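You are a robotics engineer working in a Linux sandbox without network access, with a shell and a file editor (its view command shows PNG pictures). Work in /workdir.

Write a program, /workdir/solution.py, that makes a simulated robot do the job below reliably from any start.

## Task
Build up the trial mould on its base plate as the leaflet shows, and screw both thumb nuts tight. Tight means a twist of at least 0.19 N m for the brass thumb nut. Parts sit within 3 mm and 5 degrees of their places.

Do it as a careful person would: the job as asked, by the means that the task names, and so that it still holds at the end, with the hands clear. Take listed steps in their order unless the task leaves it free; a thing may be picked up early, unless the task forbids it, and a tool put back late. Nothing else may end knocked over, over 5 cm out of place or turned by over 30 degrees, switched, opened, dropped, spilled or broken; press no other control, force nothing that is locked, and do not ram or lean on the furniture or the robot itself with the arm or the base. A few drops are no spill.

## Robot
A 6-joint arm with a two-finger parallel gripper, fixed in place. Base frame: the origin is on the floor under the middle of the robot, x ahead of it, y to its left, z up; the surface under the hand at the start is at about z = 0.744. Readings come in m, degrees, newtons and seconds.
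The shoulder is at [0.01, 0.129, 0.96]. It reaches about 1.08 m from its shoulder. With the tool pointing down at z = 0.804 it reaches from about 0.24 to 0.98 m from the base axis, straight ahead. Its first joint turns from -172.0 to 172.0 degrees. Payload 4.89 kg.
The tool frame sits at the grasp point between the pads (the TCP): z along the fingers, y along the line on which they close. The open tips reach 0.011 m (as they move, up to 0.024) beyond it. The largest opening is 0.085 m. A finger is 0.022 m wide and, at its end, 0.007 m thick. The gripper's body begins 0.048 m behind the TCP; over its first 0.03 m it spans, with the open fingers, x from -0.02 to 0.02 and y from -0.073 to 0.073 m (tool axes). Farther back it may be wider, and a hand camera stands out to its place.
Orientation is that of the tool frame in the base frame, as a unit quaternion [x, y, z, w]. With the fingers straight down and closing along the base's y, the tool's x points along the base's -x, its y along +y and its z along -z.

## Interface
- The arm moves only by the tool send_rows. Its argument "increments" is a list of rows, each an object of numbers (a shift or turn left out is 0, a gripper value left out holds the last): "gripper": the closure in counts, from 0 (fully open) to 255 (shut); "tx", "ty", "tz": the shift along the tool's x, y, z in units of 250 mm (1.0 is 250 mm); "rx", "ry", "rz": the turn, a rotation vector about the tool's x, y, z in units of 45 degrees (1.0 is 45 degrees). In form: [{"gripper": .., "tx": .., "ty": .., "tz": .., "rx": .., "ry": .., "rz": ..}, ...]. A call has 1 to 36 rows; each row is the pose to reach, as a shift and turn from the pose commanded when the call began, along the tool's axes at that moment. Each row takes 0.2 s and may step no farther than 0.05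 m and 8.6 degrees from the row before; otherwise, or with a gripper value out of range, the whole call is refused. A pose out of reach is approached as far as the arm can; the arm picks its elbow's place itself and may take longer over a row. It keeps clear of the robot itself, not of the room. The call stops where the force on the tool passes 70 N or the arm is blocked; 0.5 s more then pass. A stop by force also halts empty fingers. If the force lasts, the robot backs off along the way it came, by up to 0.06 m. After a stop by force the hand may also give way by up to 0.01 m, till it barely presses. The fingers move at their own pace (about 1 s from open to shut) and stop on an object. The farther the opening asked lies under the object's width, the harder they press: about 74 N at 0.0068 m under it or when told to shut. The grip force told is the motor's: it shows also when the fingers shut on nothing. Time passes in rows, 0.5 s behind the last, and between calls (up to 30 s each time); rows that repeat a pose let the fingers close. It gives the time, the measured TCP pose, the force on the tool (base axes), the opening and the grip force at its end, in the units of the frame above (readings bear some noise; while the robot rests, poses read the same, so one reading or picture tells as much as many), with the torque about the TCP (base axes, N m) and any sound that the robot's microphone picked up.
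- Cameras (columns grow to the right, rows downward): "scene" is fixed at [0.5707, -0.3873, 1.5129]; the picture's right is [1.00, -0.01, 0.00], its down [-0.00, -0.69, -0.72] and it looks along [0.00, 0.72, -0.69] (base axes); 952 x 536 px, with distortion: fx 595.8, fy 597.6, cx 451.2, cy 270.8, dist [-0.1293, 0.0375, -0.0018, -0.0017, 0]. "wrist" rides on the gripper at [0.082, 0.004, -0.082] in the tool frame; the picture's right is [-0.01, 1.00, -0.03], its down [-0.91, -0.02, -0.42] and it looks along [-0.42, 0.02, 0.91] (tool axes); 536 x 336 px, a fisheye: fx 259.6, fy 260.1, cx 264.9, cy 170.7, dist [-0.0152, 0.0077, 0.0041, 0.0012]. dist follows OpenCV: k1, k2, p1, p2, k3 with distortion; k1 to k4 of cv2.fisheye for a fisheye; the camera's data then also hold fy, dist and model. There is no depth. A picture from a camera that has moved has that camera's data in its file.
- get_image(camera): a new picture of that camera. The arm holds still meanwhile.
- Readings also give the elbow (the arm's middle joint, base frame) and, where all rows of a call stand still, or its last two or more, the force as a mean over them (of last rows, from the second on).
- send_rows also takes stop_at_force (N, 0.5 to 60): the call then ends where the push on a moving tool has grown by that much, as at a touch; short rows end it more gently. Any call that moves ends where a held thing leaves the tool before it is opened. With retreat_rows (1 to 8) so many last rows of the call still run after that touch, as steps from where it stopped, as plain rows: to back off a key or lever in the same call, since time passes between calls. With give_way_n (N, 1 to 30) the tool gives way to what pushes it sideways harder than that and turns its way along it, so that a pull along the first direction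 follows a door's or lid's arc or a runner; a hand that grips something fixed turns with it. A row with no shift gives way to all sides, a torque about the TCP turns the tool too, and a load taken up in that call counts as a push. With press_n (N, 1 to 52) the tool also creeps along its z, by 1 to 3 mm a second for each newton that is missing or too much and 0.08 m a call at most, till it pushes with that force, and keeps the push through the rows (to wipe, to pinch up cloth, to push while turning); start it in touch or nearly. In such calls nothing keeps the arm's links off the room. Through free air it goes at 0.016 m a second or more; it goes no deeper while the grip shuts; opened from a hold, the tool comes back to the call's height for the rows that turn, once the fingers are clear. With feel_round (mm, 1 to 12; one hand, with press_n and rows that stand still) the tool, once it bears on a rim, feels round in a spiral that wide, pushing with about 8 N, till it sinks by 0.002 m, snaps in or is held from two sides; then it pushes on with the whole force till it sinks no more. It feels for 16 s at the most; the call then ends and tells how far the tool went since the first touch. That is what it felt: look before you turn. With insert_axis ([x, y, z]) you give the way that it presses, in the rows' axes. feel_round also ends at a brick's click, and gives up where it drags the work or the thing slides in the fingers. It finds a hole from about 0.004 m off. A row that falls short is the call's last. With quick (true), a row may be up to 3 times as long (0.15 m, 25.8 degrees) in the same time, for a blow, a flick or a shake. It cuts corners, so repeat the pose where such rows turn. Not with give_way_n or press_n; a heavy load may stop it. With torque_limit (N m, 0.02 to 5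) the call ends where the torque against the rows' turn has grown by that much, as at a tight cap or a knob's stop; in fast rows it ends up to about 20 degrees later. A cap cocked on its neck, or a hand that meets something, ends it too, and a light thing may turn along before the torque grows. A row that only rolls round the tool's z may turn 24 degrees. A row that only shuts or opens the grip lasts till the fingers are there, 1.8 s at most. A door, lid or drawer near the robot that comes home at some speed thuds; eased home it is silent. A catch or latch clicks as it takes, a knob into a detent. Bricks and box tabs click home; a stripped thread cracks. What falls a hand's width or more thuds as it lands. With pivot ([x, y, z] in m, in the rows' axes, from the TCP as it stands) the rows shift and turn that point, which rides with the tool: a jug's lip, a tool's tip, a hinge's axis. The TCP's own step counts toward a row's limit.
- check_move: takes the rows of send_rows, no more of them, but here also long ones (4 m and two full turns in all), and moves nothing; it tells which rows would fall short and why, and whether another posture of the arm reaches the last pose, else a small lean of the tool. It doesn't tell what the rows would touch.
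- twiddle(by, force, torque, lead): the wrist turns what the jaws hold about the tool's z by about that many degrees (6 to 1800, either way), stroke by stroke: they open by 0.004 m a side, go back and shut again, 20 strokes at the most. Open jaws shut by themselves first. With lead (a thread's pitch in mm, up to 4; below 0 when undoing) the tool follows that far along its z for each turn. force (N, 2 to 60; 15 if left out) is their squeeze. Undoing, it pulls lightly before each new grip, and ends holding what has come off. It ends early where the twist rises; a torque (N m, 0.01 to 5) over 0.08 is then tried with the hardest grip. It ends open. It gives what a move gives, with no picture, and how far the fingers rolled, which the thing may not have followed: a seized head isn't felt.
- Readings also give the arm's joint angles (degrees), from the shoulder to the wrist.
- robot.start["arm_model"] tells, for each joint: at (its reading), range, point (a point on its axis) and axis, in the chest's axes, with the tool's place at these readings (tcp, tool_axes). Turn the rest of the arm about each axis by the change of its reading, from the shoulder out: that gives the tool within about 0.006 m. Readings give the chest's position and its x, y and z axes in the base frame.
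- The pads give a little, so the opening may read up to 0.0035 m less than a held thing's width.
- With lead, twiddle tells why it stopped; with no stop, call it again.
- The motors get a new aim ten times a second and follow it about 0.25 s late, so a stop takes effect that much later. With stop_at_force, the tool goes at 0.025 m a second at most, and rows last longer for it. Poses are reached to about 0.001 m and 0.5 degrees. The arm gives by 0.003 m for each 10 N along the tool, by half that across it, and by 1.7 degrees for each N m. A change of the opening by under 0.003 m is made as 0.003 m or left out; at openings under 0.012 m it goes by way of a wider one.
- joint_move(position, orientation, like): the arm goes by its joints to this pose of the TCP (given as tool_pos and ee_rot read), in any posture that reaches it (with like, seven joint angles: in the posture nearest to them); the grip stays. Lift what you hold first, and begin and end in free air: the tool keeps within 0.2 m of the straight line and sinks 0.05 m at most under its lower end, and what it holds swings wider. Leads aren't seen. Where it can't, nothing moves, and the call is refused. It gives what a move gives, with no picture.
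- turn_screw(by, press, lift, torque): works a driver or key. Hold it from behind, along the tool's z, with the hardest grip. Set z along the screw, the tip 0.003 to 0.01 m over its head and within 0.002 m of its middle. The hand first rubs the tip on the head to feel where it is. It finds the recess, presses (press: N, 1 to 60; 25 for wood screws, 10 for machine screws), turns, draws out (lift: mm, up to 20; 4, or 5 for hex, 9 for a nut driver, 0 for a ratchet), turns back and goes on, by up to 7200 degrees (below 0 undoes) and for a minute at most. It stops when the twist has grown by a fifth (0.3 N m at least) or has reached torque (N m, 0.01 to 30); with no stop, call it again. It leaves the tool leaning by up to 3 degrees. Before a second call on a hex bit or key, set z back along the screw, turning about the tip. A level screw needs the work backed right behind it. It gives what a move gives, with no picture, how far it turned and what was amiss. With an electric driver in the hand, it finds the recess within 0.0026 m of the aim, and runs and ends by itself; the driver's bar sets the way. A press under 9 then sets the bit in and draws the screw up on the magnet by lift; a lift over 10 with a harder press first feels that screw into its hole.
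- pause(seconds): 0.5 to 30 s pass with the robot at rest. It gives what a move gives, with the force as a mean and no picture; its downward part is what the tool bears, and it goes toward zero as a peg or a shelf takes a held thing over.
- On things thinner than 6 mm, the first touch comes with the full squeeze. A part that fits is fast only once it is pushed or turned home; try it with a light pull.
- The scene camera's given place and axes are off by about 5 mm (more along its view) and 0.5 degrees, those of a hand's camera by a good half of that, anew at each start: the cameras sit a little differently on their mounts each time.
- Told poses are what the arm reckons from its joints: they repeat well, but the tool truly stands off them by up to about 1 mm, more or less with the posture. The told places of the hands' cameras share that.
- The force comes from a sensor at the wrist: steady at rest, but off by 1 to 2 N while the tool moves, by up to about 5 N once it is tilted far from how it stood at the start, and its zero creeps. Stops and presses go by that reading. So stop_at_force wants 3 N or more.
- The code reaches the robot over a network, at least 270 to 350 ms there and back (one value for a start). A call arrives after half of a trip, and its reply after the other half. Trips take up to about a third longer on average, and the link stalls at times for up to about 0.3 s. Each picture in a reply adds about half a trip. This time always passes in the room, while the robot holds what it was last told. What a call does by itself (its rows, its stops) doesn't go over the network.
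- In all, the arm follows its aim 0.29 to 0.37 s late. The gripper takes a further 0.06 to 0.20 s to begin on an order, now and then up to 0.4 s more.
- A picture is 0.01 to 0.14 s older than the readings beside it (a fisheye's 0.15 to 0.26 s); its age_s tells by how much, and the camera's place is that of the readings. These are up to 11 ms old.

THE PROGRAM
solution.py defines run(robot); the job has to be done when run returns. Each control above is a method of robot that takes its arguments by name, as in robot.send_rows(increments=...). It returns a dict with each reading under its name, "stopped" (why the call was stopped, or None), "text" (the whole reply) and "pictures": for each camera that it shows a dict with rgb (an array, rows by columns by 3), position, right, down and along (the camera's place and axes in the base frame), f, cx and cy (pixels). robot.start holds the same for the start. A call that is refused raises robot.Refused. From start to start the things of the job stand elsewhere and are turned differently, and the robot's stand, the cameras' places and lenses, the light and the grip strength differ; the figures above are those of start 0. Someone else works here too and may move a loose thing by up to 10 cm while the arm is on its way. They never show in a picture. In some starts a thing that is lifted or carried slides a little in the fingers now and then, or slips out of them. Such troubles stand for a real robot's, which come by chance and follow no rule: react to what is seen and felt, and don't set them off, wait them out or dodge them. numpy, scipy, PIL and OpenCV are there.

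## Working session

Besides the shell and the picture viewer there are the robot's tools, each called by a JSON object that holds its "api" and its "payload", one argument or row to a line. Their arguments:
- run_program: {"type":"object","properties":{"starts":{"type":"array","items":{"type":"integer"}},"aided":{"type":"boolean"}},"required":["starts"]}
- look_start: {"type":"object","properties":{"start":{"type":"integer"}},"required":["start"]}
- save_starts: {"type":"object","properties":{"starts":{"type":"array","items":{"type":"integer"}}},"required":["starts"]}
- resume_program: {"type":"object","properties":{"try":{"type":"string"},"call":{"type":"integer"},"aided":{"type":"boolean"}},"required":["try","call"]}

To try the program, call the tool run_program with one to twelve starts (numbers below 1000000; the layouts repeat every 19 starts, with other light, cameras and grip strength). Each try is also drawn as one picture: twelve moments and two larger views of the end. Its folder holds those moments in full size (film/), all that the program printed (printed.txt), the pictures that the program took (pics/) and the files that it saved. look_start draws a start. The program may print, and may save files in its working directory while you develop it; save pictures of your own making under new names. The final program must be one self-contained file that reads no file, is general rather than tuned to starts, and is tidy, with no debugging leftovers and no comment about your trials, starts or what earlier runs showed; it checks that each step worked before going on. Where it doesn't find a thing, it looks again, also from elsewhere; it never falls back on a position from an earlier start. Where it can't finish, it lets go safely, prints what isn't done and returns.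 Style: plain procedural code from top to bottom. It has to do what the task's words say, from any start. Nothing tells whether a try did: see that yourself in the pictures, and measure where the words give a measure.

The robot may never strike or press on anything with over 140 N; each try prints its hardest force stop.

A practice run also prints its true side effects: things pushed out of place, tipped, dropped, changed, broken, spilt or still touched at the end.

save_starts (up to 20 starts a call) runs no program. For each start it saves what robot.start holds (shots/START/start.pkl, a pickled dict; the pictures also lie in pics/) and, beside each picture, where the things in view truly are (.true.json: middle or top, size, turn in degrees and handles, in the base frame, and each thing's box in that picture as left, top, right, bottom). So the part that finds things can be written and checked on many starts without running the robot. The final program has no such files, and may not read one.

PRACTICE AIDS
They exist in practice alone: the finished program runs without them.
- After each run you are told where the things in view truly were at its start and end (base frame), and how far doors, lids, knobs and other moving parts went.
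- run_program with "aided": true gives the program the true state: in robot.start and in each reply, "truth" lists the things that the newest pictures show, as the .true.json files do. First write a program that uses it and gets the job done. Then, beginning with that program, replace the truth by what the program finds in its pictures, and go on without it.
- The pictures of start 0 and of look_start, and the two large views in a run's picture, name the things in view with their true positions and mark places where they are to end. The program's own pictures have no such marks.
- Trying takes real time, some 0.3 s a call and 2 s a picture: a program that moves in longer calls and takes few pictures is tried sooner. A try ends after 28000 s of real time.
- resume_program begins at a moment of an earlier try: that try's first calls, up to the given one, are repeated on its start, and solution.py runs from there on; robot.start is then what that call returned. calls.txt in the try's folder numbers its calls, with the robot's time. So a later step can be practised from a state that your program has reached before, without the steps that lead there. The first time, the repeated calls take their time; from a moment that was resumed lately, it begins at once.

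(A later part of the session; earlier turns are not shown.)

```bash
cd /workdir && cat src/a_head.py src/b_vision.py
```

```text
"""Builds up the trial mould on its base plate and tightens both thumb nuts.

Lengths are in mm and angles in degrees. A pose is a 4 x 4 matrix in the robot's base frame. A part's
frame lies in the middle of its underside; the base plate's frame lies in the middle of its top.
"""
import cv2
import numpy as np
from numpy.linalg import inv, norm
from scipy import ndimage
from scipy.spatial.transform import Rotation

# The kit at its nominal size; the size of the kit at hand is measured on its base plate.
POSTS = [(-52, 0), (52, 0)]
STUDS = [(-80, 16), (80, -16)]
DOWELS = [(-80, -16), (80, 16)]
PIN_SEATS = [(-23, 12), (23, 12), (-23, -12), (23, -12)]
BOLTS = [(-105, -30), (-105, 30), (105, -30), (105, 30)]
RACK_SEATS = [(-86.5, 0), (-52.5, 0), (-18.5, 0), (15.5, 0)]
RACK_SPARES = [(53.3, 0), (87.1, 0)]
BASE_HEIGHT, POST_TOP, STUD_TOP, PIN_TOP, RACK_FLOOR = 15.0, 65.5, 97.0, 90.0, 11.0

# boxes: x, y, half x, half y, low, high; cones: x, y, lower radius, upper radius, low, high;
# holes: x, y, z, radius; pockets: x, y, z, half x, half y
SHAPES = {
    "base": {"boxes": [(0, 0, 114.2, 41.3, -BASE_HEIGHT, 0)],
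             "cones": [(x, y, 3.85, 3.85, 0, POST_TOP) for x, y in POSTS]
             + [(x, y, 3.85, 3.85, 0, STUD_TOP) for x, y in STUDS]
             + [(x, y, 3.8, 2.7, 0, 12) for x, y in DOWELS]
             + [(x, y, 4.6, 4.6, 0, 3.5) for x, y in BOLTS]},
    "rack": {"boxes": [(0, 0, 114.8, 22, 0, 19.3)],
             "holes": [(x, y, 19.3, 6.9) for x, y in RACK_SEATS] + [(x, y, 19.3, 5.2) for x, y in RACK_SPARES]},
    "stop collar": {"cones": [(0, 0, 9.75, 9.75, 0, 10)], "holes": [(0, 0, z, 4.05) for z in (0, 10)]},
    "ejector plate": {"boxes": [(0, 0, 63, 25, 0, 12)],
                      "holes": [(x, y, z, 4.2) for x, y in POSTS for z in (0, 12)] + [(x, y, 12, 6.9) for x, y in PIN_SEATS]},
    "ejector pin": {"cones": [(0, 0, 3.95, 3.95, 4.5, 69), (0, 0, 6.5, 6.5, 0, 4.5), (0, 0, 3.95, 2.9, 69, 73)]},
    "retainer plate": {"boxes": [(0, 0, 63, 25, 0, 10)],
                       "holes": [(x, y, z, 4.2) for x, y in POSTS + PIN_SEATS for z in (0, 10)]},
    "return spring": {"cones": [(0, 0, 8.8, 8.8, 0, 26)], "holes": [(0, 0, z, 4.45) for z in (0, 26)]},
    "riser block": {"boxes": [(0, 0, 11.9, 28.9, 0, 59)], "holes": [(0, y, z, 4.3) for y in (-16, 16) for z in (0, 59)]},
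    "core plate": {"boxes": [(0, 0, 92, 29, 0, 20)], "pockets": [(x, 0, 20, 17.2, 22.3) for x in (-23, 23)],
                   "holes": [(x, y, 20, 4.3) for x, y in POSTS] + [(x, y, 20, 4.0) for x, y in STUDS]
                   + [(x, y, 20, 4.85) for x, y in DOWELS] + [(x, y, 0, 4.3) for x, y in POSTS + STUDS + PIN_SEATS]},
    "core insert": {"boxes": [(0, 0, 16.9, 22, 0, 20.7)], "holes": [(0, y, z, 4.4) for y in (-12, 12) for z in (0, 20.7)]},
    "thumb nut": {"cones": [(0, 0, 12.4, 12.4, 7, 15.5), (0, 0, 7.3, 7.3, 0, 7)], "holes": [(0, 0, z, 4.05) for z in (0, 15.5)]},
    "leader pin": {"cones": [(0, 0, 5.95, 5.95, 15, 40.5), (0, 0, 4.6, 4.9, 0, 12), (0, 0, 7.45, 7.45, 12, 15),
                             (0, 0, 5.95, 4.1, 40.5, 47.8)]},
}
COLOURS = {"base": "grey", "rack": "white", "stop collar": "warm", "ejector plate": "dark", "ejector pin": "white",
           "retainer plate": "red", "return spring": "blue", "riser block": "grey", "core plate": "white",
           "core insert": "warm", "thumb nut": "warm", "leader pin": "black"}
EITHER_WAY_UP = ("stop collar", "retainer plate", "return spring", "riser block", "core insert")
# The leaflet's steps: the part, its places, the height of its seat, and the height at which it meets its guides.
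STEPS = [("stop collar", POSTS, 0, POST_TOP),
         ("ejector plate", [(0, 0)], 10, POST_TOP),
         ("ejector pin", PIN_SEATS, 17, 22),
         ("retainer plate", [(0, 0)], 22, PIN_TOP),
         ("return spring", POSTS, 32, POST_TOP),
         ("riser block", [(-80, 0), (80, 0)], 0, STUD_TOP),
         ("core plate", [(0, 0)], 59, STUD_TOP),
         ("core insert", [(-23, 0), (23, 0)], 69, PIN_TOP),
         ("thumb nut", STUDS, 79, STUD_TOP),
         ("leader pin", DOWELS, 67, 79)]
# A part's width between the pads, and the height of the finger tips over its underside.
GRIPS = {"stop collar": (19.5, 1.8), "ejector plate": (50, 2.5), "ejector pin": (7.9, 55), "retainer plate": (50, 2.2),
         "return spring": (17.6, 10), "riser block": (57.8, 37), "core plate": (58, 4), "core insert": (44, 12),
         "thumb nut": (24.8, 5), "leader pin": (11.9, 24)}
HAND = {"boxes": [(0, 0, 20, 40, -78, -50), (0, 0, 32, 40, -110, -78), (81.5, 0, 16.5, 15, -118, -85),
                  (-45, 0, 13, 20, -125, -88)]}

BENCH_ABOUT = 744.0
WORK_MIDDLE, WORK_HALF = (500.0, 100.0), 650.0  # a square round what the arm can reach
CLUTTER_HEIGHT = 265.0  # taken for anything on the bench whose height hasn't been measured
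LOW_CLUTTER = 120.0  # a measured thing counts as this tall at least
LEAFLET_SLOPE = 2.2  # the leaflet leans back on its stand, and is no steeper than this
SAFE_HEIGHT = 310.0  # of the TCP over the bench, above all that stands there
MAP_PITCH = 5.0
REACH_SPARE = 6.0
ROLL_LIMIT = 171.0
OPEN = 85.0
REGRIP_COST = 40.0  # of a grasp after which the part has to be set down and taken anew
DOWN = np.diag([-1.0, 1.0, -1.0])
FISHEYE_HALF_ANGLE = 0.99  # radians
EDGE_CONTRAST = 7.0
SEEN = 0.35  # the share of a part's outline that a picture has to show
SEATED = 2.5
NUT_TWIST = 0.3  # N m, with a margin over the 0.19 that counts as tight

STATE = {}


# ---------------------------------------------------------------- geometry

def rot(axis, degrees):
    return Rotation.from_euler(axis, degrees, degrees=True).as_matrix()


def rotvec(vector):
    return cv2.Rodrigues(np.asarray(vector, float))[0]


def frame(position, axes=np.eye(3)):
    pose = np.eye(4)
    pose[:3, :3], pose[:3, 3] = axes, position
    return pose


def apply(pose, points):
    return np.asarray(points, float) @ pose[:3, :3].T + pose[:3, 3]


def yaw_of(pose):
    return np.degrees(np.arctan2(pose[1, 0], pose[0, 0]))


def wrap(degrees, period=360.0):
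    return (degrees + period / 2) % period - period / 2


# ---------------------------------------------------------------- cameras

def make_view(picture, opening=None):
    """A picture with its camera's data; opening is that of the fingers, for the wrist camera."""
    u, _, vt = np.linalg.svd(np.column_stack([picture["right"], picture["down"], picture["along"]]))
    return {"rgb": np.ascontiguousarray(picture["rgb"], np.uint8),
            "told": frame(1000 * np.asarray(picture["position"], float), u @ vt),
            "f": np.array([picture["f"], picture.get("fy", picture["f"])]),
            "c": np.array([picture["cx"], picture["cy"]]),
            "dist": np.append(picture.get("dist", []), np.zeros(5)),
            "fisheye": picture.get("model") == "fisheye",
            "opening": opening}


def camera_pose(view):
    return view["told"] if view["opening"] is None else view["told"] @ STATE["camera_fix"]


def tool_pose(view):
    return view["told"] @ inv(STATE["mount"])


def to_pixels(view, points):
    """Pixels of points that are given in the camera's frame."""
    k = view["dist"]
    if view["fisheye"]:
        r = np.hypot(points[..., 0], points[..., 1]) + 1e-9
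        t = np.arctan2(r, points[..., 2])
        t2 = t * t
        bent = t * (1 + t2 * (k[0] + t2 * (k[1] + t2 * (k[2] + t2 * k[3]))))
        flat = points[..., :2] * (np.where(t < FISHEYE_HALF_ANGLE, bent, t + 2) / r)[..., None]
    else:
        depth = np.maximum(points[..., 2], 1.0)
        x, y = points[..., 0] / depth, points[..., 1] / depth
        r2 = np.minimum(x * x + y * y, 1.5)
        a = 1 + r2 * (k[0] + r2 * (k[1] + r2 * k[4]))
        flat = np.stack([x * a + 2 * k[2] * x * y + k[3] * (r2 + 2 * x * x),
                         y * a + 2 * k[3] * x * y + k[2] * (r2 + 2 * y * y)], -1)
    return flat * view["f"] + view["c"]


def project(view, points):
    return to_pixels(view, apply(inv(camera_pose(view)), points))


def in_picture(view, pixels, margin=3):
    rows, cols = view["rgb"].shape[:2]
    return ((pixels[..., 0] > margin) & (pixels[..., 0] < cols - 1 - margin)
            & (pixels[..., 1] > margin) & (pixels[..., 1] < rows - 1 - margin))


def sample(image, pixels):
    grid = np.clip(pixels, -10, 5000).astype(np.float32)
    if grid.ndim == 2:
        return cv2.remap(image, grid[None], None, cv2.INTER_LINEAR)[0]
    return cv2.remap(image, grid, None, cv2.INTER_LINEAR)


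# ---------------------------------------------------------------- shapes and their outlines

def tip_reach(opening):
    """How far the finger tips stand beyond the TCP."""
    return float(np.interp(opening, [6, 18, 35, 52, 69, 85], [24.0, 23.9, 23.0, 20.4, 16.4, 10.8]))


def finger_shape(opening, grow):
    tip, half, boxes = tip_reach(opening), opening / 2, []
    for side in (-1, 1):
        for half_x, inner, outer, near, far in ((11, half, half + 8, tip - 40, tip),
                                                (8, half, half + 15, tip - 50, tip - 5),
                                                (20, half + 1, half + 35, -75, tip - 38),
                                                (14, 30, 53 + half / 2, -55, -34),
                                                (14, 30, 68, -95, -53)):
            boxes.append((0, side * (inner + outer) / 2, half_x + grow, (outer - inner) / 2 + grow, near, far + grow))
    return {"boxes": boxes}


def hidden_by(shape, points, eye):
    """Which points the shape hides from the eye, all in the shape's frame."""
    way = eye - points
    way = np.where(np.abs(way) < 1e-6, 1e-6, way)
    least = 0.6 / norm(way, axis=-1)
    hidden = np.zeros(points.shape[:-1], bool)
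    for x, y, half_x, half_y, low, high in shape.get("boxes", []):
        a = ([x - half_x, y - half_y, low] - points) / way
        b = ([x + half_x, y + half_y, high] - points) / way
        hidden |= np.maximum(a, b).min(-1) - np.maximum(np.minimum(a, b).max(-1), 0) > least
    flat = (way[..., :2] ** 2).sum(-1)
    for x, y, r_low, r_high, low, high in shape.get("cones", []):
        off = points[..., :2] - [x, y]
        mid = -(off * way[..., :2]).sum(-1) / flat
        half = np.sqrt(np.maximum(mid ** 2 - ((off ** 2).sum(-1) - (min(r_low, r_high) - 0.05) ** 2) / flat, 0))
        a, b = (low - points[..., 2]) / way[..., 2], (high - points[..., 2]) / way[..., 2]
        enter = np.maximum(np.maximum(mid - half, np.minimum(a, b)), 0)
        hidden |= np.minimum(mid + half, np.maximum(a, b)) - enter > least
    return hidden


def line_edge(a, b, weight):
    a, b = np.asarray(a, float), np.asarray(b, float)
    count = int(np.clip(norm(b - a) / 2.5, 2, 24))
    along = (np.arange(count) + 1.0) / (count + 1)
    return a + along[:, None] * (b - a), np.tile((b - a) / norm(b - a), (count, 1)), np.full(count, float(weight))


def circle_edge(x, y, z, radius, weight):
    count = 16 if radius < 7.5 else 32
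    angle = (np.arange(count) + 0.5) * 2 * np.pi / count
    c, s, zero = np.cos(angle), np.sin(angle), np.zeros(count)
    return np.column_stack([x + radius * c, y + radius * s, z + zero]), np.column_stack([-s, c, zero]), weight + zero


def box_edges(box, eye):
    """The edges of the faces in view. A face seen at a grazing angle blurs its edges, which then count little."""
    x, y, half_x, half_y, low, high = box
    centre, half = np.array([x, y, (low + high) / 2]), np.array([half_x, half_y, (high - low) / 2])
    edges = []
    for i, j, k in ((0, 1, 2), (1, 2, 0), (2, 0, 1)):
        for sj in (-1, 1):
            for sk in (-1, 1):
                middle, along = centre.copy(), np.eye(3)[i] * half[i]
                middle[[j, k]] += sj * half[j], sk * half[k]
                way = (eye - middle) / norm(eye - middle) ** 2
                spans = (2 * half[k] * sj * way[j], 2 * half[j] * sk * way[k])
                if max(spans) > 0:
                    grazing = any(0 < span < 0.011 for span in spans)
                    edges.append(line_edge(middle - along, middle + along, 0.15 if grazing else 0.7))
    return edges


def cone_edges(cone, eye):
    x, y, r_low, r_high, low, high = cone
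    edges = [circle_edge(x, y, high, r_high, 1.0), circle_edge(x, y, low, r_low, 0.5)]
    toward, distance = np.arctan2(eye[1] - y, eye[0] - x), np.hypot(eye[1] - y, eye[0] - x)
    ratio = (r_low + (r_high - r_low) * (eye[2] - low) / (high - low)) / max(distance, 1e-6)
    if abs(ratio) < 1:
        for angle in (toward - np.arccos(ratio), toward + np.arccos(ratio)):
            c, s = np.cos(angle), np.sin(angle)
            edges.append(line_edge([x + r_low * c, y + r_low * s, low], [x + r_high * c, y + r_high * s, high], 1.0))
    return edges


def outline(shape, eye):
    """Points, tangents and weights of the shape's edges that the eye sees, in the shape's frame."""
    edges = []
    for box in shape.get("boxes", []):
        edges += box_edges(box, eye)
    for cone in shape.get("cones", []):
        edges += cone_edges(cone, eye)
    for x, y, z, radius in shape.get("holes", []):
        edges.append(circle_edge(x, y, z, radius, 1.5))
    for x, y, z, half_x, half_y in shape.get("pockets", []):
        corners = [(x + i * half_x, y + j * half_y, z) for i, j in ((1, 1), (-1, 1), (-1, -1), (1, -1), (1, 1))]
        edges += [line_edge(a, b, 0.5) for a, b in zip(corners, corners[1:])]
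    points, tangents, weights = (np.concatenate(column) for column in zip(*edges))
    seen = ~hidden_by(shape, points, eye)
    return points[seen], tangents[seen], weights[seen]


def visible_outline(view, shape, pose, others=()):
    """The outline less what the fingers and the other (shape, pose) pairs hide; also its pixels and their normals."""
    eye = camera_pose(view)[:3, 3]
    points, tangents, weights = outline(shape, apply(inv(pose), eye))
    world = apply(pose, points)
    pixels = project(view, world)
    step = project(view, apply(pose, points + 0.1 * tangents)) - pixels
    seen = in_picture(view, pixels) & (norm(step, axis=1) > 0.01) & (norm(step, axis=1) < 5)
    covers = list(others)
    if view["opening"] is not None:
        covers.append((finger_shape(view["opening"], 1.0), tool_pose(view)))
    for cover, where in covers:
        seen &= ~hidden_by(cover, apply(inv(where), world), apply(inv(where), eye))
    normals = step[seen][:, ::-1] * [1, -1] / norm(step[seen], axis=1)[:, None]
    return points[seen], weights[seen], pixels[seen], normals


# ---------------------------------------------------------------- fitting shapes to pictures

def smooth_image(view):
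    if "smooth" not in view:
        view["smooth"] = cv2.GaussianBlur(255 * (view["rgb"].astype(np.float32) / 255) ** 0.8, (0, 0), 0.6)
    return view["smooth"]


def nearest_edges(view, pixels, normals, reach):
    """For each pixel the offset along its normal to the likeliest edge, and that edge's strength from 0 to 1."""
    steps = np.arange(-reach - 1.0, reach + 1.01, 0.5)
    line = pixels[:, None] + steps[None, :, None] * normals[:, None]
    beside = 0.7 * (normals[:, ::-1] * [1, -1])[:, None]
    profile = sum(sample(smooth_image(view), line + k * beside) for k in (-1, 0, 1)) / 3
    slope = norm(profile[:, 2:] - profile[:, :-2], axis=2)
    before, middle, after, at = slope[:, :-2], slope[:, 1:-1], slope[:, 2:], steps[2:-2]
    strength = middle ** 2 / (middle ** 2 + EDGE_CONTRAST ** 2)
    merit = (middle >= before) & (middle > after)
    merit = merit * strength * middle ** 0.5 * np.exp(-0.8 * (at / reach) ** 2)
    pick = np.arange(len(pixels)), merit.argmax(1)
    bend = np.minimum(before[pick] - 2 * middle[pick] + after[pick], -1e-6)
    offsets = at[pick[1]] + 0.5 * np.clip(0.5 * (before[pick] - after[pick]) / bend, -0.5, 0.5)
    return offsets, strength[pick] * (merit[pick] > 0)


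def match_edges(view, shape, pose, reach, others=()):
    points, weights, pixels, normals = visible_outline(view, shape, pose, others)
    if len(points) < 4:
        return None
    offsets, strength = nearest_edges(view, pixels, normals, reach)
    return {"view": view, "points": points, "normals": normals, "found": pixels + offsets[:, None] * normals,
            "offsets": offsets, "weights": weights, "strength": strength}


def edge_errors(match, to_camera, scale=1.0):
    pixels = to_pixels(match["view"], apply(to_camera, match["points"] * scale))
    return np.clip(((pixels - match["found"]) * match["normals"]).sum(1), -30, 30)


def solve(errors, weights, values, spread, tolerance):
    """Robust Gauss-Newton steps. spread is how far each value may be expected from zero; 0 holds it there."""
    free = np.flatnonzero(spread)
    now = errors(values)
    slopes = np.column_stack([(errors(values + 1e-4 * spread[i] * np.eye(len(values))[i]) - now) * 1e4 for i in free])
    slopes[np.abs(slopes).max(1) > 1e4] = 0
    change = np.zeros(len(free))
    for widen in (3, 2, 1.4, 1, 1):
        trust = weights / (1 + ((now + slopes @ change) / (widen * tolerance)) ** 2) ** 2
        normal = slopes.T @ (slopes * trust[:, None]) + np.eye(len(free))
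        change = -np.linalg.solve(normal, slopes.T @ (trust * now) + values[free] / spread[free])
    values = values.copy()
    values[free] += change * spread[free]
    return values


def agreement(matches):
    """The share of the outline that lies on edges in the pictures."""
    if not matches:
        return 0.0
    hit = sum((m["weights"] * m["strength"] * np.exp(-0.5 * (m["offsets"] / 0.8) ** 2)).sum() for m in matches)
    return float(hit / (sum(m["weights"].sum() for m in matches) + 2))


def fit_pose(views, shape, guess, spread, reaches=(5, 3, 2, 2), others=(), axes=np.eye(3)):
    """Moves the shape onto its edges in the views. spread: shifts (mm) and turns (degrees) allowed along axes."""
    spread = np.concatenate([spread[:3], np.radians(spread[3:])])
    values = np.zeros(6)

    def moved(v):
        return frame(guess[:3, 3] + axes @ v[:3], rotvec(axes @ v[3:]) @ guess[:3, :3])

    def matched(reach):
        return [m for m in (match_edges(view, shape, moved(values), reach, others) for view in views) if m]

    for reach in reaches:
        matches = matched(reach)
        if not matches:
            return guess, 0.0
        backs = [inv(camera_pose(m["view"])) for m in matches]
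        values = solve(lambda v: np.concatenate([edge_errors(m, b @ moved(v)) for m, b in zip(matches, backs)]),
                       np.concatenate([m["weights"] * m["strength"] for m in matches]), values, spread, 0.4 * reach)
    return moved(values), agreement(matched(2))
```

```bash
cd /workdir && cat src/c_find.py src/d_motion.py src/e_survey.py
```

```text
# ---------------------------------------------------------------- finding things

def shape_of(kind, scale=None):
    scale = scale or STATE["scale"]
    return {name: scale * np.array(items, float) for name, items in SHAPES[kind].items()}


def height_of(kind):
    shape = shape_of(kind)
    return max(item[5] for name in ("boxes", "cones") for item in shape.get(name, []))


def rises(value, low, high):
    return np.clip((value - low) / (high - low), 0, 1)


def bench_colour(view):
    """The commonest blue or green in the picture, which is that of the bench's top."""
    if "bench" not in view:
        rgb = cv2.blur(view["rgb"], (3, 3))[::3, ::3].reshape(-1, 3).astype(np.float32) + 4
        cool = rgb[(rgb[:, 1:].max(1) > 1.3 * rgb[:, 0]) & (rgb[:, 2] > 1.04 * rgb[:, 0]) & (rgb.max(1) > 60)]
        view["bench"] = np.median(cool if len(cool) > 50 else rgb, axis=0)
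    return view["bench"]


def colour_map(view, colour):
    """How well each pixel has that colour, from 0 to 1."""
    if ("colour", colour) not in view:
        rgb, bench = cv2.GaussianBlur(view["rgb"].astype(np.float32), (0, 0), 0.7) + 4, bench_colour(view)
        r, g, b = rgb[..., 0], rgb[..., 1], rgb[..., 2]
        light = rgb.sum(2) / bench.sum()
        redder, bluer = np.log(r / g * bench[1] / bench[0]), np.log(b / g * bench[1] / bench[2])
        pale = rises(rgb.min(2) / rgb.max(2), 0.5, 0.65) * rises(redder, 0.1, 0.25)
        if colour == "bench":
            match = rises(np.hypot(0.6 * redder, bluer), 0.15, 0.08) * rises(light, 0.42, 0.55) * rises(light, 1.9, 1.6)
        elif colour == "grey":
            match = pale * rises(light, 0.4, 0.6)
        elif colour == "white":
            match = pale * rises(light, 1.0, 1.3)
        elif colour == "dark":
            match = pale * rises(light, 1.5, 1.1)
        elif colour == "black":
            match = rises(rgb.max(2) / bench.max(), 0.65, 0.4)
        elif colour == "red":
            match = rises(r / np.maximum(g, b), 1.4, 1.9)
        elif colour == "warm":
            match = rises(np.minimum(r, 1.3 * g) / b, 1.05, 1.35) * rises(r / g, 0.75, 0.9) * rises(light, 0.4, 0.6)
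        else:
            match = rises(bluer, 0.08, 0.2) * rises(b / r, 1.3, 1.6)
        view["colour", colour] = match.astype(np.float32)
    return view["colour", colour]


def plane_grid(centre, half, pitch, z):
    steps = np.arange(-round(half / pitch), round(half / pitch) + 1) * pitch
    x, y = np.meshgrid(centre[0] + steps, centre[1] + steps)
    return np.dstack([x, y, np.full_like(x, z)])


def clear_of_fingers(view):
    """1 where the picture shows the room, 0 where it shows the fingers or nothing."""
    if "clear" not in view:
        clear = np.zeros(view["rgb"].shape[:2], np.float32)
        clear[2:-2, 2:-2] = 1
        if view["opening"] is not None:
            clear *= 1 - silhouettes(view, [(finger_shape(view["opening"], 2.0), tool_pose(view))])
        view["clear"] = clear
    return view["clear"]


def plane_evidence(views, grid, pitch, colour):
    """Edge directions (as doubled angles) and colour on a level plane, as means over the views."""
    directions, tint, total = np.zeros(grid.shape[:2] + (2,), np.float32), 0.0, 0.0
    for view in views:
        pixels = project(view, grid)
        way = camera_pose(view)[:3, 3] - grid
        sharpness = view["f"][0] * way[..., 2] / (way ** 2).sum(2)
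        weight = cv2.erode(sample(clear_of_fingers(view), pixels), np.ones((3, 3)))
        weight = (weight * np.minimum(sharpness, 1.2) ** 2).astype(np.float32)
        flat = cv2.GaussianBlur(sample(smooth_image(view), pixels), (0, 0), 0.6)
        dx, dy = (cv2.Sobel(flat, cv2.CV_32F, *order, scale=0.125) for order in ((1, 0), (0, 1)))
        xx, yy, xy = (dx * dx).sum(2), (dy * dy).sum(2), (dx * dy).sum(2)
        level = 0.7 * (xx + yy) + 0.3 * cv2.dilate(xx + yy, np.ones((3, 3))) + (2.5 * pitch) ** 2
        directions += np.dstack([xx - yy, 2 * xy]) * (weight / level)[..., None]
        tint = tint + weight * sample(colour_map(view, colour), pixels)
        total = total + weight
    total = np.maximum(total, 0.05)
    return directions / total[..., None], tint / total


def top_template(shape, yaw, pitch):
    """The edge directions of a shape's top face, as a picture that weighs outline and holes alike."""
    if "boxes" in shape:
        half_x, half_y = shape["boxes"][0][2:4]
        u, v = np.arange(-half_x + 1, half_x), np.arange(-half_y + 1, half_y)
        rim = np.concatenate([u + 1j * half_y, u - 1j * half_y, half_x + 1j * v, -half_x + 1j * v])
        groups = [(rim, np.where(np.arange(len(rim)) < 2 * len(u), 1j, 1))]
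    else:
        ring = np.exp(2j * np.pi * np.arange(64) / 64)
        groups = [(shape["cones"][0][3] * ring, ring)]
    ring = np.exp(2j * np.pi * np.arange(24) / 24)
    spots = shape["holes"][shape["holes"][:, 2] > 0] if "holes" in shape else shape["cones"][-len(BOLTS):]
    groups.append((np.concatenate([s[0] + 1j * s[1] + s[3] * ring for s in spots]), np.tile(ring, len(spots))))
    turn = np.exp(1j * np.radians(yaw))
    half = int(np.abs(groups[0][0]).max() / pitch) + 3
    template = np.zeros((2 * half + 1, 2 * half + 1), complex)
    for points, normals in groups:
        cells = points * turn / pitch + half * (1 + 1j)
        np.add.at(template, (np.rint(cells.imag).astype(int), np.rint(cells.real).astype(int)),
                  (normals * turn) ** 2 * 0.5 / len(points))
    return np.dstack([template.real, template.imag]).astype(np.float32)


def ring_mean(image, inner, outer, pitch):
    radius = norm(plane_grid((0, 0), outer + pitch, pitch, 0), axis=2)
    kernel = ((radius >= inner) & (radius <= outer)).astype(np.float32)
    return cv2.filter2D(image.astype(np.float32), -1, kernel / kernel.sum())


def peaks(score, count, apart):
    tops = np.argwhere((score == ndimage.maximum_filter(score, apart)) & (score > 0.08))
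    return [tuple(top) for top in sorted(tops, key=lambda top: -score[tuple(top)])[:count]]


def flat_top_guesses(views, kind, centre, half, floor, count, scale=None):
    """(score, pose) for the likeliest places of a part with a flat top, by matching its top face."""
    shape = shape_of(kind, scale)
    body = (shape["boxes"] if "boxes" in shape else shape["cones"])[0]
    pitch = 1.6 if body[2] < 75 else 2.5 if half < WORK_HALF else 3.5
    grid = plane_grid(centre, half + max(body[2:4]), pitch, floor + body[5])
    directions, tint = plane_evidence(views, grid, pitch, COLOURS[kind])
    if "boxes" in shape:
        yaws = np.linspace(0, 180, int(np.clip(2.4 * max(body[2:4]) / pitch, 30, 90)), endpoint=False)
        tint = ring_mean(tint, 0, 0.8 * min(body[2:4]), pitch)
    else:
        yaws, tint = [0], ring_mean(tint, 0.55 * body[3], 0.9 * body[3], pitch)
    best, best_yaw = np.zeros(grid.shape[:2]), np.zeros(grid.shape[:2])
    for yaw in yaws:
        template = top_template(shape, yaw, pitch)
        score = np.pad(cv2.matchTemplate(directions, template, cv2.TM_CCORR), len(template) // 2)
        best_yaw[score > best] = yaw
        best = np.maximum(best, score)
    best *= rises(tint, 0.1, 0.6)
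    return [(best[top], frame([*grid[top][:2], floor], rot("z", best_yaw[top]))) for top in peaks(best, count, 9)]


def leader_pin_guesses(views, centre, half, floor, count):
    """(score, pose) for the likeliest places of a slim, black, upright pin."""
    pitch, layers = 1.6, []
    for z in STATE["scale"] * np.array([6, 15, 25, 35]):
        grid = plane_grid(centre, half, pitch, floor + z)
        black = plane_evidence(views, grid, pitch, "black")[1]
        layers.append(ring_mean(black, 0, 3.5, pitch) - ring_mean(black, 12, 17, pitch))
    score = (np.mean(layers, 0) + np.min(layers, 0)) / 2
    return [(score[top], frame([*grid[top][:2], floor])) for top in peaks(score, count, 13)]


def standing_spread(kind, height=0.0):
    return [4, 4, height, 0, 0, 3 if "boxes" in SHAPES[kind] else 0]


def find_standing(views, kind, centre, half, count=1):
    """(score, pose) for things of that kind that stand on the bench, the likeliest first."""
    if kind == "leader pin":
        guesses = leader_pin_guesses(views, centre, half, STATE["bench"], count + 4)
    else:
        guesses = flat_top_guesses(views, kind, centre, half, STATE["bench"], count + 4)
    found = []
    for score, guess in guesses:
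        pose, agreed = fit_pose(nearest_views(views, guess), shape_of(kind), guess, standing_spread(kind), (3, 2, 2))
        found.append((float(np.sqrt(score * agreed)), pose))
    return sorted(found, key=lambda item: -item[0])


def fit_base_roughly(views, centre, half, rises_by=(0,)):
    """(score, pose, scale) of the likeliest base plate, over the sizes and heights that it may have."""
    best = (0.0, None, 1.0)
    for scale in np.arange(0.88, 1.15, 0.04):
        for rise in rises_by:
            top = STATE["bench"] + rise + scale * BASE_HEIGHT
            for score, pose in flat_top_guesses(views, "base", centre, half, top, 1, scale):
                best = max(best, (score, pose, scale), key=lambda found: found[0])
    return best


# ---------------------------------------------------------------- the arm

def measure_arm(start):
    """Link lengths from the arm's model."""
    model = start["arm_model"]
    points, tcp = 1000 * np.array(model["point"]), 1000 * np.array(model["tcp"])
    side, along = np.array(model["axis"][1]), np.array(model["axis"][6])
    return {"shoulder": points[0] + 1000 * np.array(start["chest position"]),
            "upper": norm(np.cross(points[3] - points[1], side)), "fore": norm(np.cross(points[4] - points[3], side)),
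            "aside": (points[5] - points[0]) @ side, "wrist": norm(np.cross(points[6] - points[5], along)),
            "hand": (tcp - points[5]) @ along}


def arm_posture(pose):
    """Where the arm's joints stand for a tool pose; spare is the reach that is left, roll the last joint's angle."""
    arm = STATE["arm"]
    hand = pose[:3, 3] - arm["hand"] * pose[:3, 2]
    x, y, _ = hand - arm["shoulder"]
    heading = np.arctan2(y, x) - np.arcsin(min(1.0, arm["aside"] / np.hypot(x, y)))
    side = np.array([-np.sin(heading), np.cos(heading), 0])
    out = np.cross(pose[:3, 2], side)
    out /= norm(out)
    middle = hand - arm["wrist"] * out
    wrist = middle - arm["aside"] * side
    span = norm(wrist - arm["shoulder"])
    way = (wrist - arm["shoulder"]) / span
    ahead = min((span ** 2 + arm["upper"] ** 2 - arm["fore"] ** 2) / (2 * span), arm["upper"])
    return {"hand": hand, "middle": middle, "wrist": wrist, "side": side, "out": out, "heading": np.degrees(heading),
            "elbow": arm["shoulder"] + ahead * way + np.sqrt(arm["upper"] ** 2 - ahead ** 2) * np.cross(way, side),
            "spare": arm["upper"] + arm["fore"] - span,
            "roll": np.degrees(np.arctan2(pose[:3, 1] @ out, pose[:3, 1] @ side))}


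def reachable(pose, spare=REACH_SPARE):
    posture = arm_posture(pose)
    return posture["spare"] >= spare and abs(posture["roll"]) <= ROLL_LIMIT


def within_reach(pose):
    """The pose, drawn toward the robot as far as the arm needs it."""
    pose = pose.copy()
    for _ in range(20):
        missing = REACH_SPARE - arm_posture(pose)["spare"]
        if missing < 0.5:
            break
        way = (pose[:3, 3] - STATE["arm"]["shoulder"])[:2]
        pose[:2, 3] -= missing * way / norm(way)
    return pose


def heading_to(position):
    return arm_posture(frame([position[0], position[1], 0], DOWN))["heading"]


def pointing(yaw, pitch=0.0, lean=0.0):
    """Tool axes with the camera looking toward yaw. pitch turns its view downward; lean tips the closing line."""
    return rot("z", yaw) @ rot("x", lean) @ rot("y", pitch) @ DOWN


def angles_of(pose):
    """Yaw (counted on from the arm's heading, so that it never winds past the last joint's end), pitch and lean."""
    yaw, lean, pitch = Rotation.from_matrix(pose[:3, :3] @ DOWN).as_euler("ZXY", degrees=True)
    posture = arm_posture(pose)
    expected = posture["heading"] - posture["roll"]
    return np.array([expected + wrap(yaw - expected), pitch, lean])


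def shifted(pose, shift):
    return frame(pose[:3, 3] + shift, pose[:3, :3])


def at_height(pose, z):
    return shifted(pose, [0, 0, z - pose[2, 3]])


def poses_between(start, end, step=45.0):
    first, last = angles_of(start), angles_of(end)
    turn = abs(last[0] - first[0]) + norm(last[1:] - first[1:])
    count = int(max(1, np.ceil(norm(end[:3, 3] - start[:3, 3]) / step), np.ceil(turn / 8.0)))
    return [frame(start[:3, 3] + t * (end[:3, 3] - start[:3, 3]), pointing(*(first + t * (last - first))))
            for t in np.arange(1, count + 1) / count]


# ---------------------------------------------------------------- moving

def note(reply):
    STATE["reply"] = reply
    STATE["pose"] = frame(1000 * np.array(reply["tool_pos"]), Rotation.from_quat(reply["ee_rot"]).as_matrix())
    STATE["opening"] = 1000 * reply["width"]
    STATE["force"] = np.array(reply["ft_force"])
    heard(reply)  #D
    held = STATE["held"]
    if held and ("left the tool" in str(reply.get("stopped")) or STATE["opening"] < held["opening"] - 4):
        log('DROPPED', held['kind'], (STATE["pose"] @ held["pose"])[:3, 3] - [0, 0, STATE['bench']], STATE['opening'])  #D
        STATE["loose"].append({"kind": held["kind"], "pose": at_height(STATE["pose"] @ held["pose"], STATE["bench"]), "lost": True})
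        STATE["held"] = None
    return reply


def counts_for(opening):
    return float(np.interp(opening, [0, 8.5, 11.3, 18.2, 25.3, 35.0, 55.2, 75.2, 85], [255, 229, 220, 200, 180, 150, 90, 30, 0]))


def nearest_on(way):
    """The pose on a way that lies nearest to the tool."""
    fine = [way[0]] + [pose for a, b in zip(way, way[1:]) for pose in poses_between(a, b, 0.25)]
    return min(fine, key=lambda pose: norm(pose[:3, 3] - STATE["pose"][:3, 3]))


def send(poses, opening=None, **options):
    """Goes through the poses, a row for each. True if nothing stopped the arm and no row fell short."""
    for first in range(0, len(poses), 36):
        batch, rows, before = poses[first:first + 36], [], STATE["aim"]
        for pose in batch:
            step = inv(before) @ pose
            values = [*step[:3, 3] / 250, *Rotation.from_matrix(step[:3, :3]).as_rotvec(degrees=True) / 45]
            rows.append({name: float(value) for name, value in zip(("tx", "ty", "tz", "rx", "ry", "rz"), values)})
            if opening is not None:
                rows[-1]["gripper"] = counts_for(opening)
        reply = note(STATE["robot"].send_rows(increments=rows, **options))
        if reply["stopped"] or "out of reach" in reply["text"]:
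            if 'as much as was asked' not in str(reply['stopped']): log('   STOP', reply['stopped'])  #D
            STATE["aim"] = nearest_on([before] + batch) if "row's line" in reply["text"] else STATE["pose"]
            return False
        STATE["aim"] = STATE["pose"] if "press_n" in options or "give_way_n" in options else batch[-1]
    return True


def move(pose, opening=None, step=45.0, **options):
    return send(poses_between(STATE["aim"], pose, step), opening, **options)


def turn_between(start, end):
    return Rotation.from_matrix(end[:3, :3] @ start[:3, :3].T).as_rotvec(degrees=True)


def mend_aim():
    """A free arm comes to rest within half a step of its aim; what lies beyond that is an error in our record of it."""
    aim = STATE["aim"]
    shift, turn = STATE["pose"][:3, 3] - aim[:3, 3], turn_between(aim, STATE["pose"])
    shift, turn = shift - np.clip(shift, -0.55, 0.55), turn - np.clip(turn, -0.38, 0.38)
    if norm(shift[:2]) > 0.25 or norm(turn) > .1: log('   mend', shift, turn)  #D
    STATE["aim"] = frame(aim[:3, 3] + shift, rotvec(np.radians(turn)) @ aim[:3, :3])


def rest(seconds=0.5):
    note(STATE["robot"].pause(seconds=seconds))
    mend_aim()


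def set_opening(opening):
    send([STATE["aim"]], opening)


def look():
    """A picture of the wrist camera with the arm at rest."""
    rest()
    view = make_view(STATE["robot"].get_image(camera="wrist")["pictures"]["wrist"], STATE["opening"])
    STATE["mounts"].append(inv(STATE["pose"]) @ view["told"])
    mounts = np.array(STATE["mounts"])
    STATE["mount"] = frame(mounts[:, :3, 3].mean(0), Rotation.from_matrix(mounts[:, :3, :3]).mean().as_matrix())
    return view


def look_from_scene():
    return make_view(STATE["robot"].get_image(camera="scene")["pictures"]["scene"])


def begin(robot):
    STATE.clear()
    STATE.update(robot=robot, arm=measure_arm(robot.start), camera_fix=np.eye(4), mounts=[], bench=BENCH_ABOUT, scale=1.0,
                 loose=[], fitted=[], held=None)
    note(robot.start)
    STATE["aim"] = STATE["pose"]
    STATE["mount"] = inv(STATE["pose"]) @ make_view(robot.start["pictures"]["wrist"])["told"]


# ---------------------------------------------------------------- surveying the bench

def fly_high(position, axes, height=SAFE_HEIGHT):
    """Puts the camera over a place, on a way that stays above all that may stand on the bench."""
    height += STATE["bench"]
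    tcp = np.array([position[0], position[1], 0]) - axes @ STATE["mount"][:3, 3]
    if STATE["aim"][2, 3] < height - 5:
        move(within_reach(at_height(STATE["aim"], height)))
    goal = within_reach(at_height(frame(tcp, axes), height))
    send([within_reach(pose) for pose in poses_between(STATE["aim"], goal, 40.0)], OPEN)


def facing_robot(base):
    """The base plate is the same after half a turn; take the frame whose y points away from the robot."""
    away = base[:2, 1] @ (base[:2, 3] - STATE["arm"]["shoulder"][:2]) > 0
    return base if away else base @ frame([0, 0, 0], rot("z", 180))


def spot_base():
    """The base plate's rough pose, from the scene camera and, failing that, from the wrist at several places."""
    best = fit_base_roughly([make_view(STATE["robot"].start["pictures"]["scene"])], WORK_MIDDLE, WORK_HALF)
    for bearing in (0, 40, 80, -40, -80):
        if best[0] > 0.45:
            break
        place = STATE["arm"]["shoulder"] + rot("z", bearing) @ [450, 0, 0]
        fly_high(place, pointing(bearing))
        for view in (look(), look_from_scene()):
            best = max(best, fit_base_roughly([view], WORK_MIDDLE, WORK_HALF), key=lambda found: found[0])
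    return facing_robot(best[1]) if best[0] > 0.4 else None


def survey_views(base, shift=0.0):
    """Pictures of the bench from a row along its front and a row along its back."""
    views = []
    for y, places, turn, pitch in ((-240, (420, 180, -60, -300), 0, 10), (130, (-300, -60, 180, 420), 160, 25)):
        for x in places:
            place = apply(base, [x + shift, y + shift / 2, 0])
            fly_high(place, pointing(heading_to(place) + turn, pitch))
            views.append(look())
    return views


def viewing_pose(target, distance, axes):
    """The tool pose at which the camera looks straight at the target."""
    camera = STATE["mount"]
    return frame(target - axes @ (camera[:3, 3] + distance * camera[:3, 2]), axes)


def calibrate(views, reaches):
    """Fits the base plate's pose and size, and the wrist camera's seat on the hand, to the views."""
    base, scale, values = STATE["base"], STATE["scale"], np.zeros(13)
    values[6:9] = STATE["camera_fix"][:3, 3]
    values[9:12] = Rotation.from_matrix(STATE["camera_fix"][:3, :3]).as_rotvec()
    spread = np.array([10, 10, 15, 0.002, 0.002, 0.05, 2, 2, 4, 0.005, 0.005, 0.005, 0.05])

    def unpack(v):
        return frame(base[:3, 3] + v[:3], rotvec(v[3:6]) @ rot("z", yaw_of(base))), frame(v[6:9], rotvec(v[9:12]))

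    def errors(v):
        pose, fix = unpack(v)
        return np.concatenate([edge_errors(m, inv(m["view"]["told"] @ fix) @ pose, (scale + v[12]) / STATE["scale"])
                               for m in matches])

    for reach in reaches:
        matches = [m for m in (match_edges(view, shape_of("base"), STATE["base"], reach) for view in views) if m]
        if not matches:
            return 0.0
        values = solve(errors, np.concatenate([m["weights"] * m["strength"] for m in matches]), values, spread, 0.4 * reach)
        STATE["base"], STATE["camera_fix"] = unpack(values)
        STATE["scale"] = scale + values[12]
    STATE["bench"] = STATE["base"][2, 3] - STATE["scale"] * BASE_HEIGHT
    return agreement(matches)


def nearest_views(views, pose, count=4):
    return sorted(views, key=lambda view: norm(view["told"][:3, 3] - pose[:3, 3]) / view["f"][0])[:count]


def pins_in_rack(views, rack):
    """Settles which way round the rack stands, and gives (score, pose) for a pin in each of its seats."""
    views, shape = nearest_views(views, rack["pose"]), shape_of("rack")
    ways = [fit_pose(views, shape, rack["pose"] @ frame([0, 0, 0], rot("z", turn)), standing_spread("rack"), (3, 2, 2))
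            for turn in (0, 180)]
    rack["pose"] = max(ways, key=lambda way: way[1])[0]
    seats = [rack["pose"] @ frame(STATE["scale"] * np.array([x, y, RACK_FLOOR])) for x, y in RACK_SEATS]
    return [fit_pose(views, shape_of("ejector pin"), seat, [1, 1, 0, 0, 0, 0], (2, 2), [(shape, rack["pose"])])[::-1]
            for seat in seats]


def take_stock(views):
    """Lists the rack and the loose parts that the views show."""
    middle, STATE["loose"] = apply(STATE["base"], [60, 0, 0]), []
    for kind, count in [("rack", 1)] + [(kind, len(places)) for kind, places, _, _ in STEPS]:
        if kind == "ejector pin":
            found = [pin for rack in STATE["loose"] if rack["kind"] == "rack" for pin in pins_in_rack(views, rack)]
        else:
            found = find_standing(views, kind, middle, 480, count)
        STATE["loose"] += [{"kind": kind, "pose": pose} for score, pose in found[:count] if score > 0.42]


def close_views():
    """Pictures of the bare base plate from all round and from near by."""
    middle, hand, views = apply(STATE["base"], [0, 0, 25]), hand_balls(OPEN), []
    for turn, pitch, lean in ((160, 20, 0), (110, 0, 15), (55, 25, 0), (0, -20, 0), (0, 10, 20), (-55, 0, -20), (-130, 20, 0)):
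        pose = viewing_pose(middle, 240, pointing(heading_to(middle) + turn, pitch, lean))
        pose = within_reach(at_height(pose, max(pose[2, 3], STATE["bench"] + 165)))
        while min(gaps(pose, hand, known_things())) < 20:
            pose = within_reach(shifted(pose, [0, 0, 20]))
        travel(pose, OPEN)
        views.append(look())
    for turn in (0, 180):
        over = frame(middle + [0, 0, 125], pointing(yaw_of(STATE["base"]) + turn))
        for pose in (over, shifted(over, [0, 0, -105])):
            if gaps(pose, hand, [])[1] > 10:
                travel(pose, 40)
                views.append(look())
    return views


def clutter_views():
    """(spot, two pictures) for each thing that the arm has to reach over, with the bench behind it to show its height."""
    shoulder, pairs = STATE["arm"]["shoulder"], []
    arm_ways = np.concatenate([np.linspace(shoulder, part["pose"][:3, 3], 30) for part in STATE["loose"]] or [[shoulder]])
    for spot in STATE["map"]["things"]:
        if norm((arm_ways - spot)[:, :2], axis=1).min() < 170 and norm((spot - shoulder)[:2]) < 1000:
            inward = apply(STATE["base"], [100, 100, 0]) - spot
            inward = np.clip(wrap(np.degrees(np.arctan2(inward[1], inward[0])) - heading_to(spot)), -90, 90)
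            pairs.append((spot, []))
            for turn in (inward - 35, inward + 35):
                yaw = heading_to(spot) + turn
                fly_high(spot - rot("z", yaw) @ [230, 0, 0], pointing(yaw, -5), 420)
                pairs[-1][1].append(look())
                keep(pairs[-1][1][-1], 'clutter')  #D
    return pairs


def survey():
    """Finds the base plate, the parts and what else stands about. False if there is no base plate."""
    base = spot_base()
    if base is None:
        return False
    views = survey_views(base)
    _, base, STATE["scale"] = fit_base_roughly(nearest_views(views, base), base[:2, 3], 40, (-15, -7.5, 0, 7.5, 15))
    if base is None:
        return False
    STATE["base"] = facing_robot(base)
    calibrate(views, (4, 3, 2, 2, 2))
    log('rough scale %.3f bench %.1f' % (STATE['scale'], STATE['bench']))  #D
    take_stock(views)
    map_clutter(views)
    side_views = clutter_views()
    views += close_views()
    bench = STATE["bench"]
    agreed = calibrate(views, (6, 5, 4, 3, 2, 2, 2, 2, 2))
    for part in STATE["loose"]:
        part["pose"] = fit_pose(nearest_views(views, part["pose"]), shape_of(part["kind"]),
                                shifted(part["pose"], [0, 0, STATE["bench"] - bench]), standing_spread(part["kind"]))[0]
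    if len(STATE["loose"]) <= sum(len(places) for _, places, _, _ in STEPS):
        take_stock(views)
    map_clutter(views, side_views)
    for t in STATE['map']['things']: log('  thing', t, 380 - from_map('clutter', t + [[x, y, 380] for x in range(-40, 41, 10) for y in range(-40, 41, 10)]).min())  #D
    log('survey %.2f scale %.3f bench %.1f parts %d' % (agreed, STATE['scale'], STATE['bench'], len(STATE['loose'])))  #D
    return agreed > 0.45
```

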